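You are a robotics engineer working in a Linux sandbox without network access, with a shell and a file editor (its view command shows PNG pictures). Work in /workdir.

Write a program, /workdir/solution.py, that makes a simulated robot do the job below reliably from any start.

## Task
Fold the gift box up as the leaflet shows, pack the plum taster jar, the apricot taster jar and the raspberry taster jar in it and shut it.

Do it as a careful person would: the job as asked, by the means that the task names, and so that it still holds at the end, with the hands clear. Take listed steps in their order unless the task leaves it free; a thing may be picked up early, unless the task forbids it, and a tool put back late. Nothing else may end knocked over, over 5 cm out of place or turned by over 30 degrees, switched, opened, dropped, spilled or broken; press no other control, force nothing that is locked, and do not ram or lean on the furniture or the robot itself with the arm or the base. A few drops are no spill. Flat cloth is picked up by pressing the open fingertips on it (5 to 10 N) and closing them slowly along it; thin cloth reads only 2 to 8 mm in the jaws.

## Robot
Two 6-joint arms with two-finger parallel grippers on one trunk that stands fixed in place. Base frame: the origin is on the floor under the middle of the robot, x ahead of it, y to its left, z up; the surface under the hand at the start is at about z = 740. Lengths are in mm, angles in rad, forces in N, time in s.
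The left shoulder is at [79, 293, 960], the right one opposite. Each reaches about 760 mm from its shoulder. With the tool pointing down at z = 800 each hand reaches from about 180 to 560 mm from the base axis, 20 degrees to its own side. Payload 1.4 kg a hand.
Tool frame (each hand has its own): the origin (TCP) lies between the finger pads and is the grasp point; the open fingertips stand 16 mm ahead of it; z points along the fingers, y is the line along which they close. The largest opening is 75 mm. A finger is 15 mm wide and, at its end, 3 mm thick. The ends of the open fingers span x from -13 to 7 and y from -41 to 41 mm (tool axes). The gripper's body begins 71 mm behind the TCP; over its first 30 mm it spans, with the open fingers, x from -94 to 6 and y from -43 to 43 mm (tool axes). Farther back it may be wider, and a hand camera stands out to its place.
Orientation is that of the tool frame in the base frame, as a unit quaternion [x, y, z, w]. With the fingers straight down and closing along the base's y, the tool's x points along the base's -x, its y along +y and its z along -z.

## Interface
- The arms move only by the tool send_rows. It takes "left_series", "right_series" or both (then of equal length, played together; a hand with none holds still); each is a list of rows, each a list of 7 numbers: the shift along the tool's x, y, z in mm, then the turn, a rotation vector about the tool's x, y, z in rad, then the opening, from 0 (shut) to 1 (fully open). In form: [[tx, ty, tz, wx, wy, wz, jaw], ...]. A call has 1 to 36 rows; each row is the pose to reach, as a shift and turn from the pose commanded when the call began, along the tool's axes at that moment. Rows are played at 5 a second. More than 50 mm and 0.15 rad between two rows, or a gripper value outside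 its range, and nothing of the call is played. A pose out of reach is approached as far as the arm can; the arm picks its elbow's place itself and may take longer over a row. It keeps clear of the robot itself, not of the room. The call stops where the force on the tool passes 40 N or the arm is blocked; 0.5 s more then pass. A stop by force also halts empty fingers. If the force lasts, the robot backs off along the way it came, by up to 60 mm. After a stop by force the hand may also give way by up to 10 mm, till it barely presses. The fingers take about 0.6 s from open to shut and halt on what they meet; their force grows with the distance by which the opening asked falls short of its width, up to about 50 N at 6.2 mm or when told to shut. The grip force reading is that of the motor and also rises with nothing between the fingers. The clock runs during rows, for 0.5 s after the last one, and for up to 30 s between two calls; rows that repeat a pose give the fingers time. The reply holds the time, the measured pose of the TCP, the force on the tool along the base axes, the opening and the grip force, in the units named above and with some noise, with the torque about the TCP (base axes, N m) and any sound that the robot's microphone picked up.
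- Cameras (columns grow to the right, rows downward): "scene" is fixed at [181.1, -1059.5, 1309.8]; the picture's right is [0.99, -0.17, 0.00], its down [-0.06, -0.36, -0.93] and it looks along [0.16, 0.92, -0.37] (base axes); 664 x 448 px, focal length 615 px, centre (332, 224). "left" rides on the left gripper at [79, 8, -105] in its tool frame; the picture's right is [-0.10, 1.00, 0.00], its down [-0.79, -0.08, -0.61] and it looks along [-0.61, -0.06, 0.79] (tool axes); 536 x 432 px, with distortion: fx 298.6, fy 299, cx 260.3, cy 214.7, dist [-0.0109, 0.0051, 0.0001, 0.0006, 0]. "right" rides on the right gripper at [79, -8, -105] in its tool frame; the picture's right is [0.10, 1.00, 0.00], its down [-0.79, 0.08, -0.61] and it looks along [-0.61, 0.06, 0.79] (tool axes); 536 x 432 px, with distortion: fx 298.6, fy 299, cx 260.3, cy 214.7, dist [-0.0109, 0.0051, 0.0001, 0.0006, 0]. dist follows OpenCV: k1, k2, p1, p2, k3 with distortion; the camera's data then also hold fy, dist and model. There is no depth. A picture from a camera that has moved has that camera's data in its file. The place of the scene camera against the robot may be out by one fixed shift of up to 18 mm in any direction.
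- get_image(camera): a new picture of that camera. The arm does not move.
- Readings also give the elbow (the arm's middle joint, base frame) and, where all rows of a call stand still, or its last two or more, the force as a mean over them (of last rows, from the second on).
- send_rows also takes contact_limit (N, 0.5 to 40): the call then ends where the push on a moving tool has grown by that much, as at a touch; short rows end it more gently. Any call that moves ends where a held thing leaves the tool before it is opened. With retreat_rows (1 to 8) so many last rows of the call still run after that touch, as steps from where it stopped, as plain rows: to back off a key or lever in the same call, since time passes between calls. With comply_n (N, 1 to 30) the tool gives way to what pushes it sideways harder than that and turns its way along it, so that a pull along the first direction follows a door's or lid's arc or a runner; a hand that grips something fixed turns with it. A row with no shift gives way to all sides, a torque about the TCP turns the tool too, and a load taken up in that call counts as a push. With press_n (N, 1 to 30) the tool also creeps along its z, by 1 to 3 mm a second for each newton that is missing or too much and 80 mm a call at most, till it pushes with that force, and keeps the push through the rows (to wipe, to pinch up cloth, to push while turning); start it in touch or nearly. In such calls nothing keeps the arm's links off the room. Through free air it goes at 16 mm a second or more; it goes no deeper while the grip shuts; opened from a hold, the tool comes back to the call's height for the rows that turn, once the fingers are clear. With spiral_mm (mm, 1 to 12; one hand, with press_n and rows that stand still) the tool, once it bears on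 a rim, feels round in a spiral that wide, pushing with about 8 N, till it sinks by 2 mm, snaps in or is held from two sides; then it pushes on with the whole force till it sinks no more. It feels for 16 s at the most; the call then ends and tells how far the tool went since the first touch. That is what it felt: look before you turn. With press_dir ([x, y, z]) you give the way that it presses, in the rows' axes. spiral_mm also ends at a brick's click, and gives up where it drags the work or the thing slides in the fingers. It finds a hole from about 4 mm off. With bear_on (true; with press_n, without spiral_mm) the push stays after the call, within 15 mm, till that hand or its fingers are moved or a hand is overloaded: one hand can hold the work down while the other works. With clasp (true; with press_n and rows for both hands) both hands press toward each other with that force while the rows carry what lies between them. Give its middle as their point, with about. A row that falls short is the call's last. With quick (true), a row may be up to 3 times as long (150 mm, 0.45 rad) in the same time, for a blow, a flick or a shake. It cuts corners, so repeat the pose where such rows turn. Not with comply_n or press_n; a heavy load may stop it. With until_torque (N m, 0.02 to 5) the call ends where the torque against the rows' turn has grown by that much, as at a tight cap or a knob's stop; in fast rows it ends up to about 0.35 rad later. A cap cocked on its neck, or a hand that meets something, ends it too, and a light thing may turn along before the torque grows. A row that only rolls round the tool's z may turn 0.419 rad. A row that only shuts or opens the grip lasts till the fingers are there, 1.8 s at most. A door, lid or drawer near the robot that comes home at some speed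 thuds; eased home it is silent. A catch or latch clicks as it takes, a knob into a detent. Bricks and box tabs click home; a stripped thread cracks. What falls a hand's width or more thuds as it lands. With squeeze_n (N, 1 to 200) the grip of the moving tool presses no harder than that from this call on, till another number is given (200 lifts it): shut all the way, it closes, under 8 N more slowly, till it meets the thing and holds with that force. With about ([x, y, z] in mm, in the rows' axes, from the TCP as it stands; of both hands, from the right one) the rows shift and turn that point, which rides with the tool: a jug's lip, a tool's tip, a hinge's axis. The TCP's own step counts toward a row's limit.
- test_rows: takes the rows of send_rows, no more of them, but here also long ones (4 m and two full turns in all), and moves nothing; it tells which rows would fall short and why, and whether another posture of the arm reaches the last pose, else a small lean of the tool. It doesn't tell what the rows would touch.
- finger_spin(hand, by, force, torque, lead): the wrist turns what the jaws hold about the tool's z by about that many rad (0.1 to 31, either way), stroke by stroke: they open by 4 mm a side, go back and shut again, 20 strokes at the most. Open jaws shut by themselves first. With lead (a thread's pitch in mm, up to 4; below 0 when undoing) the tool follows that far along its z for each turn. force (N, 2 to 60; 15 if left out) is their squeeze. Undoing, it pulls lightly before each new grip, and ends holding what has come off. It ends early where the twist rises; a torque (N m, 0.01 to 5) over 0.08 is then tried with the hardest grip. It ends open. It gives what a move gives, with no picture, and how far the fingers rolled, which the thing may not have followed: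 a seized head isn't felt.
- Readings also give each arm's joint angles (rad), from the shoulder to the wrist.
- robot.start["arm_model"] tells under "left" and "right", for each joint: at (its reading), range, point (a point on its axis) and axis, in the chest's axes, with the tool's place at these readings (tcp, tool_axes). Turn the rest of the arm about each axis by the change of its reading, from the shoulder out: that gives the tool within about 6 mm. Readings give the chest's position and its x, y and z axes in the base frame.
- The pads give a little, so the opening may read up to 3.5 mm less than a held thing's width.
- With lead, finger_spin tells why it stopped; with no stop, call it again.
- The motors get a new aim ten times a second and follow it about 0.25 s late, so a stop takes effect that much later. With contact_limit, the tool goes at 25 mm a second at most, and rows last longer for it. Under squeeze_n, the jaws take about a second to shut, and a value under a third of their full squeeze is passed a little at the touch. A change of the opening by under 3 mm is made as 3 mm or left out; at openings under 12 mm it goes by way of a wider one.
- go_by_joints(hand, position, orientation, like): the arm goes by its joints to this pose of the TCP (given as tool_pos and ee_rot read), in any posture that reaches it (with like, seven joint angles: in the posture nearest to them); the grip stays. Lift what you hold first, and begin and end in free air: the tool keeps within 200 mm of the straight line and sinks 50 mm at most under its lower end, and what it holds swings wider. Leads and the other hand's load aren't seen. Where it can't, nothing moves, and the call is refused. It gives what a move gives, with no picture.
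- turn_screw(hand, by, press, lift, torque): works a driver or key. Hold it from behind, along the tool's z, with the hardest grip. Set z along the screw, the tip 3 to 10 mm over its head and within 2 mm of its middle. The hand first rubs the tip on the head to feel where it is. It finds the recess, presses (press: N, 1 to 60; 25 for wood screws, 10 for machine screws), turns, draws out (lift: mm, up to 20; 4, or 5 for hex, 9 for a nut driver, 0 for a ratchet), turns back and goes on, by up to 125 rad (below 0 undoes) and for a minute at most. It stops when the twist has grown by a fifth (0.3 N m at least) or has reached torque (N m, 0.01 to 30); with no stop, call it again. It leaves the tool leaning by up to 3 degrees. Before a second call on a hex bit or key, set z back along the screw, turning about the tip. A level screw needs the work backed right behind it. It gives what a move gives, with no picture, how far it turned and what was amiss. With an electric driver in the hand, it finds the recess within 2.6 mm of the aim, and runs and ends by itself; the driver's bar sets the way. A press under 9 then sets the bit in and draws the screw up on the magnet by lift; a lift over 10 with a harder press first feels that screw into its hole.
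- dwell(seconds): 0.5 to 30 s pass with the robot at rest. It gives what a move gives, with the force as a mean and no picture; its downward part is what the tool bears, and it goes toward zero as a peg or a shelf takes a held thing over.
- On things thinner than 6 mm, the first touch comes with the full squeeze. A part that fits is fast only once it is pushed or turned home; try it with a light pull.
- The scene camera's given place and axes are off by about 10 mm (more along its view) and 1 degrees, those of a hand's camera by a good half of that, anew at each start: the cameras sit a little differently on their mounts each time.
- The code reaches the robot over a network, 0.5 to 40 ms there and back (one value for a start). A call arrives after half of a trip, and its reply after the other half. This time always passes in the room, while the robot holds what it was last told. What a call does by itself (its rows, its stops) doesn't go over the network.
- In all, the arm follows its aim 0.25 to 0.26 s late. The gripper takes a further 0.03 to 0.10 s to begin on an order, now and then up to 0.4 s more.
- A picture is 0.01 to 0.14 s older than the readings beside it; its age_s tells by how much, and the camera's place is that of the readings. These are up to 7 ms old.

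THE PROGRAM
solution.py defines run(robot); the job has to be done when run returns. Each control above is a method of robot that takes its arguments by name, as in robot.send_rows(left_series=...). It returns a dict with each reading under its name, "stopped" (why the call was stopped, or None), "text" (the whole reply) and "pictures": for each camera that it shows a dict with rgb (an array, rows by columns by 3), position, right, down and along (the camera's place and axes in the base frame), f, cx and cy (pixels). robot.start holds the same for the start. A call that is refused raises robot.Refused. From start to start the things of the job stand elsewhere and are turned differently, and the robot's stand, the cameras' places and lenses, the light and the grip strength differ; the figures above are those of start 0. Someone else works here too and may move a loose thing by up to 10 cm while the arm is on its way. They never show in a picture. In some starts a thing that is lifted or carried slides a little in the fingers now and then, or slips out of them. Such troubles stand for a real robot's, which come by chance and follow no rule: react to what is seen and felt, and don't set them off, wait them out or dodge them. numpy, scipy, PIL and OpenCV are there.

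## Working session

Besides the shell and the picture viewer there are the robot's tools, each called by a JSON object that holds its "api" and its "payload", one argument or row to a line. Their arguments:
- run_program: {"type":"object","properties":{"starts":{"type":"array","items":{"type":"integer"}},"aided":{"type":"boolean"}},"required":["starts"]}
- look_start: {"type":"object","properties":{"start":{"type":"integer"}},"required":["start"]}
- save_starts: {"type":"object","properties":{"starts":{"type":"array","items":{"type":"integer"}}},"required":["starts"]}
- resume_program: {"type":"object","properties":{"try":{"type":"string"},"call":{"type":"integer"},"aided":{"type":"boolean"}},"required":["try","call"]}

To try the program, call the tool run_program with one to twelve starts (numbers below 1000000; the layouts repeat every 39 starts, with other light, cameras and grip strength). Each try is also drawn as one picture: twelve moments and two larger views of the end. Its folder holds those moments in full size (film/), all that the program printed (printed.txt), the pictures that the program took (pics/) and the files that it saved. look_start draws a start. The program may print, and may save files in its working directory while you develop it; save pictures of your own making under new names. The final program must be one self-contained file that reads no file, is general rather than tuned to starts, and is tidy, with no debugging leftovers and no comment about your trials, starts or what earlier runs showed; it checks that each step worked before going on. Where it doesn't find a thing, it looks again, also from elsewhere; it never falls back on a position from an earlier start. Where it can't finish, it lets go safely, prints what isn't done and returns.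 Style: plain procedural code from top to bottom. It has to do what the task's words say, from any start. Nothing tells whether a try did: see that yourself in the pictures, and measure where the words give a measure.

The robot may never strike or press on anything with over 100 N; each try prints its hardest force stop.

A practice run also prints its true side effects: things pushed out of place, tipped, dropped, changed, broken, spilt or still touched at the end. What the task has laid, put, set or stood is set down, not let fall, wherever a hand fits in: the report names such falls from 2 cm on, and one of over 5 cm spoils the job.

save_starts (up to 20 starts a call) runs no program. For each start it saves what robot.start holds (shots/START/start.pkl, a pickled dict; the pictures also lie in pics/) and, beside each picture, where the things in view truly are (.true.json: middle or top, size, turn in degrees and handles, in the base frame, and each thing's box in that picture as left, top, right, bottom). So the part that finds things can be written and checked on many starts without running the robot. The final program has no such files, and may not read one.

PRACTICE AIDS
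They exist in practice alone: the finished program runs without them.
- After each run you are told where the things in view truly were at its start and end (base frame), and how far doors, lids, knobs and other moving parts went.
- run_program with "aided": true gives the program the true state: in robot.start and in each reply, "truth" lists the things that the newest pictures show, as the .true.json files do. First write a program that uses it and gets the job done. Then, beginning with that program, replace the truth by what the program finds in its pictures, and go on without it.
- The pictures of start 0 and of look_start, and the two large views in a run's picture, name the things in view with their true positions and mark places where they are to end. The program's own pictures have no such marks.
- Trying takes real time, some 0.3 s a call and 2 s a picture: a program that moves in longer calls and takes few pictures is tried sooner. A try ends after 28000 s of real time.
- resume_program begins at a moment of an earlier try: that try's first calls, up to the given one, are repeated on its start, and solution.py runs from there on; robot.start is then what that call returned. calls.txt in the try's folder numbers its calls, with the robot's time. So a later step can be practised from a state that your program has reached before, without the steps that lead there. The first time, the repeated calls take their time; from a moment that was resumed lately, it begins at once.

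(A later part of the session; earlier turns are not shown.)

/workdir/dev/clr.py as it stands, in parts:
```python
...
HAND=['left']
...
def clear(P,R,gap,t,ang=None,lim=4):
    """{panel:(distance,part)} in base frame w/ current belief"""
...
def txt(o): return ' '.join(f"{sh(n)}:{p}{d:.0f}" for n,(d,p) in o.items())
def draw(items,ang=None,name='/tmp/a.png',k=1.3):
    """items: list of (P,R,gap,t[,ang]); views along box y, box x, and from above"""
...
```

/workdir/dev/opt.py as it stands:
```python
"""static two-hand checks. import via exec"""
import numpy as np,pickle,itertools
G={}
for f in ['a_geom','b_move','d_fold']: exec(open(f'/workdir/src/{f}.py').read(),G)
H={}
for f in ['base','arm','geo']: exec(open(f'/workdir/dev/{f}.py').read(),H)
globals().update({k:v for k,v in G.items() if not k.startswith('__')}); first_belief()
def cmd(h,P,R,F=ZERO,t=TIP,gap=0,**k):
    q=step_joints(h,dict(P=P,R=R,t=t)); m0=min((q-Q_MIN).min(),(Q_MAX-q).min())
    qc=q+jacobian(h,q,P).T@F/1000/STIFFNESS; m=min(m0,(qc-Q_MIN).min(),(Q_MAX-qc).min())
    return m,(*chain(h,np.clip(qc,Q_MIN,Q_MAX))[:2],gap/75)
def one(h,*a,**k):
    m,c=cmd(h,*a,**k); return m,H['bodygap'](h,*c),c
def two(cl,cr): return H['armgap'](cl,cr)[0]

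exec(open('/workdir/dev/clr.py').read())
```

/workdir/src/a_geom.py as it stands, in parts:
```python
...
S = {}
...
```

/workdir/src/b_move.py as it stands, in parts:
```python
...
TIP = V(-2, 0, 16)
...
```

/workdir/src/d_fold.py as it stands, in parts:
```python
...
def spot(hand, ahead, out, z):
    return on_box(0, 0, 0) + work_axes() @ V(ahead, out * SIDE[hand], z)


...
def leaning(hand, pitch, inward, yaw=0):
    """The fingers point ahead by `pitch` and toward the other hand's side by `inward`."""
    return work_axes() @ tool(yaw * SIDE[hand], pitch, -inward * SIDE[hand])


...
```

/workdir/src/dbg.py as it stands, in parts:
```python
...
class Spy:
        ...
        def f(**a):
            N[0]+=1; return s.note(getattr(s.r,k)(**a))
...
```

```bash
cd /workdir; cat > /tmp/s6.py <<'E'
exec(open('/workdir/dev/opt.py').read())
h='right'; HAND[0]=h; S['x'][:3]=384,-41,-3
ang=dict(back=138,front=11,tuck=16,lid=0)
for pitch in (5,18):
  for ahead,out,z in ((20,35,0),(20,50,14),(20,100,33),(20,200,70)):
    print(pitch,out,txt(clear(spot(h,ahead,out,z),leaning(h,pitch,50),0,TIP,ang,lim=12)))
draw([(spot(h,20,35,0),leaning(h,p,50),0,TIP) for p in (5,18)],ang)
E
python3 /tmp/s6.py; python3 - <<'E'
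import cv2,numpy as np,glob
a=cv2.imread('/tmp/a.png')
fs=sorted(glob.glob('/workdir/runs/068_start2/film/*'));print([f.split('/')[-1] for f in fs])
E
sed -n 126,131p runs/068_start2/calls.txt
```

```text
5 35 base:tip+-1 front:fing-1 tuck:body12 table:tip--3
5 50 base:tip-8 front:tip-8 tuck:body6 table:tip-11
5 100 
5 200 
18 35 base:tip+-1 front:fing-1 tuck:body8 table:tip--4
18 50 base:tip-7 front:tip-7 tuck:body6 table:tip-10
18 100 
18 200 
['00_0s.png', '01_28s.png', '02_53s.png', '03_87s.png', '04_120s.png', '05_159s.png', '06_234s.png', '07_260s.png', '08_284s.png', '09_302s.png', '10_321s.png', '11_329s.png']
126 209.2 s send_rows
127 214.2 s send_rows
128 220.3 s send_rows
129 224.8 s send_rows
130 227.9 s send_rows
131 230.9 s send_rows
```

View /tmp/a.png

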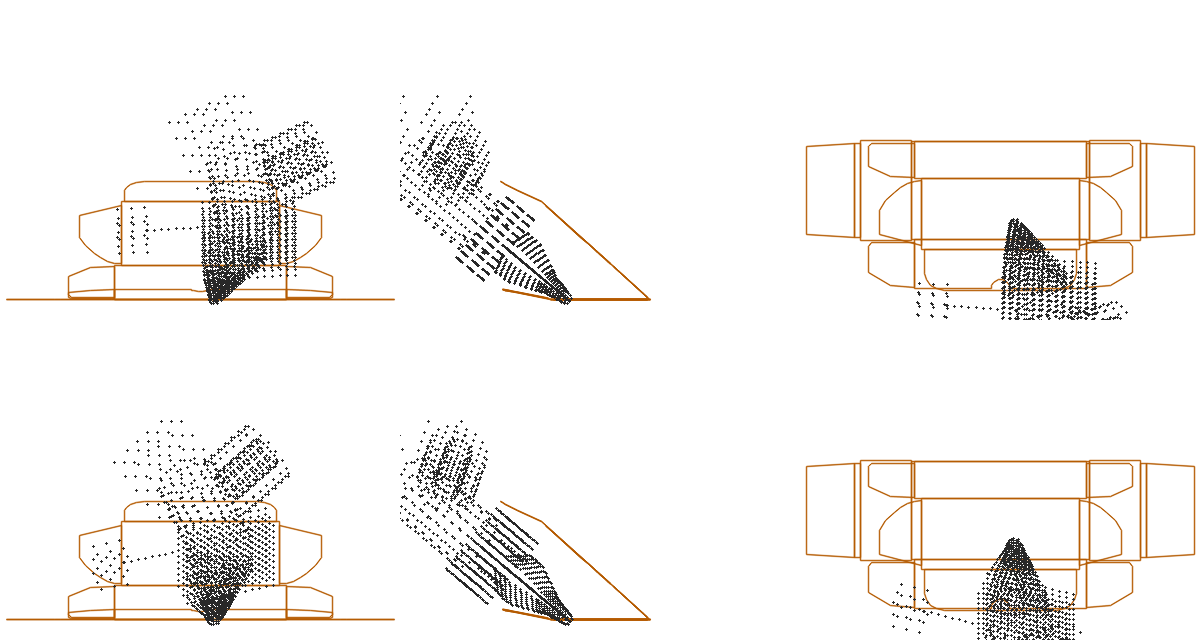

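```bash
cd /workdir; ls; wc -l src/*; cat mk2
```

```text
__pycache__
bak
belief.sh
dev
dry.py
dry2.py
dry3.py
ident.pkl
lid.sh
m0.png
m12.png
m24.png
m36.png
mk
mk2
mont.py
pics
pr.sh
runs
shots
sm.py
solution.py
src
start0
state.sh
summ.py
t.png
   243 src/a_geom.py
   155 src/b_move.py
     1 src/bel.py
   408 src/c_see.py
     1 src/cheat.py
   167 src/d_fold.py
   182 src/d_prep.py
   117 src/dbg.py
   147 src/e_side.py
   183 src/f_lid.py
     2 src/on.py
     8 src/prim.py
     1 src/sta.py
    31 src/x1.py
    16 src/x10.py
     3 src/x11.py
    21 src/x12.py
    10 src/x13.py
     2 src/x14.py
    22 src/x2.py
     4 src/x3.py
    13 src/x4.py
    16 src/x5.py
    11 src/x6.py
     8 src/x7.py
    10 src/x8.py
     9 src/x9.py
  1791 total
#!/bin/bash
cd /workdir; cat src/a_geom.py src/b_move.py src/c_see.py src/d_prep.py src/d_fold.py src/e_side.py src/f_lid.py $(for f in "$@"; do echo src/$f.py; done) > solution.py; python3 -m py_compile solution.py
```

```bash
cd /workdir; cat src/a_geom.py src/b_move.py
```

```text
import re

import cv2
import numpy as np
from scipy.spatial.transform import Rotation

HANDS = ('left', 'right')
SIDE = {'left': 1, 'right': -1}
OTHER = {'left': 'right', 'right': 'left'}
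TABLE = 740.0
S = {}


# ---------------------------------------------------------------- geometry

def V(*a):
    return np.array(a, float)


def unit(v):
    return v / np.maximum(np.linalg.norm(v, axis=-1, keepdims=True), 1e-9)


def norm(v):
    return float(np.linalg.norm(v))


def sincos(degrees):
    return np.sin(np.radians(degrees)), np.cos(np.radians(degrees))


def wrap(degrees):
    return (degrees + 180) % 360 - 180


def rx(degrees):
    s, c = sincos(degrees)
    return V((1, 0, 0), (0, c, -s), (0, s, c))


def ry(degrees):
    s, c = sincos(degrees)
    return V((c, 0, s), (0, 1, 0), (-s, 0, c))


def rz(degrees):
    s, c = sincos(degrees)
    return V((c, -s, 0), (s, c, 0), (0, 0, 1))


def turn(vector):
    return cv2.Rodrigues(np.array(vector, float))[0]


def turn_vector(R):
    return Rotation.from_matrix(R).as_rotvec()


ZERO, UP, LEVEL = V(0, 0, 0), V(0, 0, 1), V(1, 1, 0)
DOWN = np.diag([-1., 1, -1])


def tool(yaw=0, lean_x=0, lean_y=0):
    """Fingers down, closing along y, turned by yaw; then leaned so that they point toward +x and +y."""
    return rx(lean_y) @ ry(-lean_x) @ rz(yaw) @ DOWN


# ---------------------------------------------------------------- the arms

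Q_MIN = V(-2.5, -1.53, 0.55, -1.535, -1.535, -2.059)
Q_MAX = V(2.5, 2.05, 3.054, 1.535, 1.535, 2.059)
STIFFNESS = V(72, 72, 72, 9.6, 9.7, 10)
FRICTION_LAG = V(4, 10, 8, 4, 5, 5) / 1000


def shoulder(hand):
    return V(60, 300 * SIDE[hand], 960)


def chain(hand, q):
    """Tool position and axes, and the joints' places and axes."""
    a = np.degrees(q)
    R1 = rz(a[0])
    R2 = R1 @ ry(a[1])
    R3 = R2 @ ry(a[2] - 90)
    R4 = R3 @ ry(a[3] - 90)
    R5 = R4 @ rx(a[4])
    R6 = R5 @ rz(a[5])
    places = np.cumsum([shoulder(hand), R1 @ [20, 0, 0], R2 @ [0, 0, 264], R3 @ [245, 0, 60],
                        R4 @ [0, 0, -74], ZERO], axis=0)
    axes = V(R1[:, 2], R1[:, 1], R1[:, 1], R1[:, 1], R4[:, 0], R5[:, 2])
    return places[-1] + R6 @ [-44, 0, -166.3], R6 @ DOWN, places, axes


def jacobian(hand, q, point):
    places, axes = chain(hand, q)[2:]
    return np.cross(axes, point - places).T


def joints_for(hand, p, R):
    """Joint angles for a tool pose; a pose too far away gives the stretched arm."""
    w = p + R @ [-44, 0, -166.3] - shoulder(hand)
    q1 = np.arctan2(w[1], w[0])
    M = rz(-np.degrees(q1)) @ R @ DOWN
    pitch = np.arctan2(M[0, 2], M[2, 2])
    u, v = np.hypot(w[0], w[1]) - 20 + 74 * np.sin(pitch), w[2] + 74 * np.cos(pitch)
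    fore = np.hypot(245, 60)
    bend = np.arccos(np.clip((u * u + v * v - 264 ** 2 - fore ** 2) / (2 * 264 * fore), -1, 1))
    q2 = np.arctan2(u, v) - np.arctan2(fore * np.sin(bend), 264 + fore * np.cos(bend))
    q3 = bend + np.arctan2(60, 245)
    return V(q1, q2, q3, pitch + np.pi - q2 - q3, -np.arcsin(np.clip(M[1, 2], -1, 1)), np.arctan2(M[1, 0], M[1, 1]))


def read_pose(hand):
    reply = S['reply']
    return V(*reply[hand + '_tool_pos']), Rotation.from_quat(reply[hand + '_ee_rot']).as_matrix()


def opening(hand):
    return S['reply'][hand + '_opening']


# ---------------------------------------------------------------- the blank

def mirrored(half):
    return half + [(-x, y) for x, y in half[::-1]]


def make_panels():
    """name: (parent, a point of its crease, the way it extends from there, outline on the flat blank)."""
    notch = [(10.2 * np.cos(a), -108.7 + 10.2 * np.sin(a)) for a in np.radians([75, 45, 20, 0])]
    tuck = [(83.8, 213.7), (83.2, 243), (81.3, 250), (76.5, 257.5), (70, 262), (62, 264)]
    ear = [(94.9, 57.5), (141.5, 57.5), (145.3, 61.3), (145.3, 91.3), (121, 105.5), (94.9, 107.5)]
    wing = [(87.1, 112), (95, 113.3), (102, 116.5), (110, 122.3), (117, 129.5), (126, 142), (133.5, 155.5),
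            (133.5, 191.8), (87.1, 208)]
    panels = {'base': (None, (0, 0), (0, 0), mirrored([(98.3, -54), (98.3, 54)])),
              'front': ('base', (0, -54), (0, -1), mirrored(notch + [(94.9, -108.7), (94.9, -54)])),
              'back': ('base', (0, 54), (0, 1), mirrored([(94.9, 54), (94.9, 109)])),
              'lid': ('back', (0, 109), (0, 1), mirrored([(87.1, 109), (87.1, 213.7)])),
              'tuck': ('lid', (0, 213.7), (0, 1), mirrored(tuck))}
    for s, side in ((-1, 'left '), (1, 'right ')):
        for name, parent, crease, outline in [
                ('front ear', 'front', 94.9, [(x, -y) for x, y in ear[::-1]]),
                ('back ear', 'back', 94.9, ear),
                ('wing', 'lid', 87.1, wing),
                ('outer', 'base', 98.3, [(98.3, -55.3), (153.3, -55.3), (153.3, 55.3), (98.3, 55.3)]),
                ('top', side + 'outer', 153.3, [(153.3, -52), (160.1, -52), (160.1, 52), (153.3, 52)]),
                ('inner', side + 'top', 160.1, [(160.1, -52), (213.2, -48.8), (213.2, 48.8), (160.1, 52)])]:
            panels[side + name] = (parent, (s * crease, 0), (s, 0), [(s * x, y) for x, y in outline[::s]])
    return panels


def along(points, step):
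    """Evenly spaced points on a polyline, with their tangents."""
    P, T = [], []
        n = max(1, round(norm(b - a) / step))
        P += [a + (b - a) * (i + .5) / n for i in range(n)]
        T += [unit(b - a)] * n
    return np.array(P), np.array(T)


PANELS = make_panels()
CREASES = list(PANELS)[1:]
OUTLINES = {name: V(*[(x, y, 0) for x, y in panel[3] + panel[3][:1]]) for name, panel in PANELS.items()}
HUB = V(0, 50, 0)
RIMS = {name: along(outline, 5) for name, outline in OUTLINES.items()}


def folded(angles):
    """Turn and shift of every panel, from the flat blank to the box with these crease angles."""
    frames = {'base': (np.eye(3), ZERO)}
    for name, angle in zip(CREASES, np.radians(angles)):
        parent, (x, y), (dx, dy), _ = PANELS[name]
        R, t = frames[parent]
        M, pivot = turn((dy * angle, -dx * angle, 0)), V(x, y, 1.5)
        frames[name] = (R @ M, t + R @ (pivot - M @ pivot))
    return frames


# ---------------------------------------------------------------- what is believed
# One Gaussian belief holds the box's pose (x, y, yaw), its crease angles, the error of the scene camera's
# pose and, for each arm, its joint offsets, the error of its mount, of its camera's aim and the joints' play.

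BOX = np.arange(3)
FOLD = {name: 3 + i for i, name in enumerate(CREASES)}
FOLDS = np.arange(3, 19)
ERRORS = {'scene': np.arange(19, 25), 'left': np.arange(25, 46), 'right': np.arange(46, 67)}
PLAY = V(5, 2, 2, 2, 3, 2) / 1000


def first_belief():
    root = np.zeros((67, 67))
    root[BOX, BOX] = 20, 20, 4
    root[FOLDS, FOLDS] = .3
    root[ERRORS['scene'], ERRORS['scene']] = [12] * 3 + [.015] * 3
    for hand in HANDS:
        e, home = ERRORS[hand], V(330, 200 * SIDE[hand], 900)
        root[e, e] = np.r_[.012, .015, .015, .045, .045, .045, [6] * 3, [.008] * 3, [.012] * 3, PLAY]
        root[np.ix_(e[6:9], e[:6])] = -jacobian(hand, joints_for(hand, home, DOWN), home) @ root[np.ix_(e[:6], e[:6])]
    S['x'], S['cov'] = np.zeros(67), root @ root.T


def loosen(index, spread, value=None):
    """Widens the belief about these values; with a value it forgets the old ones."""
    if value is not None:
        S['x'][index] = value
        S['cov'][index, :] = 0
        S['cov'][:, index] = 0
    S['cov'][index, index] += np.square(spread)


def true_pose(hand, q, x):
    e = x[ERRORS[hand]]
    p, R = chain(hand, q + e[:6] + e[15:])[:2]
    M = turn(e[9:12])
    return shoulder(hand) + e[6:9] + M @ (p - shoulder(hand)), M @ R


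def joints_to_read(hand, p, R):
    e = S['x'][ERRORS[hand]]
    M = turn(e[9:12]).T
    return joints_for(hand, shoulder(hand) + M @ (p - shoulder(hand) - e[6:9]), M @ R) - e[:6] - e[15:]


def hand_pose(hand):
    return true_pose(hand, joints_for(hand, *read_pose(hand)), S['x'])


def fold(name):
    return S['x'][FOLD[name]]


def box_axes():
    return rz(S['x'][2])


def on_box(x, y, z):
    return V(S['x'][0], S['x'][1], TABLE) + box_axes() @ V(x, y, z)


def in_box(point):
    return (point - on_box(0, 0, 0)) @ box_axes()


# ---------------------------------------------------------------- moving
# A waypoint puts the tool's point t at P with the axes R and the jaws' gap, and pushes there with the force F.
# What it leaves out stays as it is. v is the longest step per row and n the least number of rows.

TIP = V(-2, 0, 16)


def to(P=None, R=None, gap=None, F=None, t=None, v=20, n=1):
    return dict(P=P, R=R, gap=gap, F=F, t=t, v=v, n=n)


def at(hand):
    p, R = hand_pose(hand)
    return p + R @ S['aim'][hand]['t']


def take_up_readings(hand):
    """Makes the hand's present pose its aim, as the robot does after a stop."""
    p, R = hand_pose(hand)
    S['sent'][hand] = read_pose(hand)
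    S['lag'][hand] = np.zeros(6)
    S['aim'][hand].update(P=p + R @ S['aim'][hand]['t'], R=R, F=ZERO)


def steps(start, waypoints):
    a, out = dict(start), []
    for w in waypoints:
        if w['t'] is not None:
            a.update(P=a['P'] + a['R'] @ (w['t'] - a['t']), t=w['t'])
        b = {key: a[key] if w[key] is None else w[key] for key in a}
        spin = turn_vector(a['R'].T @ b['R'])
        n = int(np.ceil(max(w['n'], norm(b['P'] - a['P']) / w['v'], norm(spin) / .12, norm(b['F'] - a['F']) / 4) - 1e-6))
        for u in np.arange(1, n + 1) / n:
            out.append({key: a[key] + (b[key] - a[key]) * u for key in ('P', 'gap', 'F', 't')})
            out[-1]['R'] = a['R'] @ turn(spin * u)
        a = b
    return out


def step_joints(hand, step):
    return joints_to_read(hand, step['P'] - step['R'] @ step['t'], step['R'])


def slack(hand, P, R, t=TIP):
    """How far the joints stay from their limits in this pose (rad)."""
    q = step_joints(hand, dict(P=P, R=R, t=t))
    return min((q - Q_MIN).min(), (Q_MAX - q).min())


def commands(hand, waypoints):
    """The poses to command so that the soft, sticky joints follow the waypoints and press as asked."""
    before, out = step_joints(hand, S['aim'][hand]), []
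    for step in steps(S['aim'][hand], waypoints):
        q = step_joints(hand, step)
        S['lag'][hand] = np.clip(S['lag'][hand] + 3 * (q - before), -FRICTION_LAG, FRICTION_LAG)
        give = jacobian(hand, q, step['P']).T @ step['F'] / 1000 / STIFFNESS
        out.append((*chain(hand, np.clip(q + S['lag'][hand] + give, Q_MIN, Q_MAX))[:2], step['gap']))
        before, S['aim'][hand] = q, step
    return out


def bridged(hand, poses):
    """The poses with as many between them as the limit on a row's length asks."""
    (p0, R0), out = S['sent'][hand], []
    for p, R, gap in poses:
        spin = turn_vector(R0.T @ R)
        n = int(max(norm(p - p0) / 48, norm(spin) / .145)) + 1
        out += [(p0 + (p - p0) * u, R0 @ turn(spin * u), gap) for u in np.arange(1, n + 1) / n]
        p0, R0 = p, R
    return out


def move(plans, carrying=False, **options):
    """Plays {hand: waypoints}; tells whether the move ran to its end."""
    paths = {hand: bridged(hand, commands(hand, waypoints)) for hand, waypoints in plans.items()}
    while paths:
        count, series = min(36, max(map(len, paths.values()))), {}
        for hand, path in paths.items():
            p0, R0 = S['sent'][hand]
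            series[hand + '_series'] = [[*map(float, (p - p0) @ R0), *map(float, turn_vector(R0.T @ R)), float(gap / 75)]
                                        for p, R, gap in (path + path[-1:] * count)[:count]]
        S['reply'] = S['robot'].send_rows(**series, **options)
        S['clicks'] += S['reply']['text'].count('click')
        stop = S['reply']['stopped'] or ''
        short = ' '.join(text for key, text in S['reply'].items() if 'out of reach' in key)
        row = re.search(r'row (\d+)', stop or short)
        count = int(row[1]) if row else count
        for hand, path in paths.items():
            S['sent'][hand] = path[:count][-1][:2]
        paths = {hand: path[count:] for hand, path in paths.items() if path[count:]}
        if 'held thing left' in stop and not carrying:
            for hand in HANDS:
                poses = paths.get(hand, [(*S['sent'][hand], S['aim'][hand]['gap'])])
                S['sent'][hand] = read_pose(hand)
                paths[hand] = bridged(hand, poses)
        elif stop or short and 'short by 0.0 mm' not in short:
            for hand in HANDS if stop else plans:
                take_up_readings(hand)
            return False
    return True


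class Halted(Exception):
    """A move that the following ones depend on has ended early."""


def go(hand, *waypoints, **options):
    if not move({hand: waypoints}, **options):
        raise Halted


def missing_force(hand):
    """The level force that it would take to bring the hand from where it is held back to its aim."""
    J = jacobian(hand, step_joints(hand, S['aim'][hand]), S['aim'][hand]['P'])
    return 1000 * np.linalg.solve(J / STIFFNESS @ J.T, (S['aim'][hand]['P'] - at(hand)) * LEVEL) * LEVEL


def open_jaws(hand, gap):
    S['aim'][hand]['gap'] = gap
    move({hand: [to(n=3)]}, squeeze_n=200)


def swing(hand, P, R):
    """Goes by the joints through free air, which also sets the commanded pose exactly."""
    aim = dict(S['aim'][hand], P=P, R=R, F=ZERO, t=TIP)
    p, R = chain(hand, step_joints(hand, aim))[:2]
    S['reply'] = S['robot'].go_by_joints(hand=hand, position=p.tolist(), orientation=Rotation.from_matrix(R).as_quat().tolist())
    S['aim'][hand], S['sent'][hand], S['lag'][hand] = aim, (p, R), np.zeros(6)


def rest(hand, gap=None):
    return to(V(270, 320 * SIDE[hand], 930), DOWN, gap, ZERO, TIP, v=45)


def withdraw():
    """Lets go and brings both hands out of the box's way, first along their fingers, then up."""
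    move({hand: [to(F=ZERO)] for hand in HANDS})
    for hand in sorted(HANDS, key=lambda hand: -at(hand)[2]):
        if 3 < opening(hand) < 65:
            open_jaws(hand, opening(hand) + 10)
        P = S['aim'][hand]['P'] - 60 * S['aim'][hand]['R'][:, 2]
        if norm(P - rest(hand)['P']) > 80:
            move({hand: [to(P), to(P * LEVEL + 970 * UP, tool(0, 25), t=TIP, v=30)]})
        move({hand: [to(V(330, 280 * SIDE[hand], 970), tool(0, 20), v=45), rest(hand)]})


def wake(robot):
    S.update(robot=robot, reply=robot.start, sent={}, lag={}, mount={}, clicks=0, latched={},
             aim={hand: dict(gap=75., t=TIP) for hand in HANDS})
    first_belief()
    for hand in HANDS:
        take_up_readings(hand)
        S['mount'][hand] = fit_mount(robot.start['pictures'][hand], *read_pose(hand), opening(hand))
```

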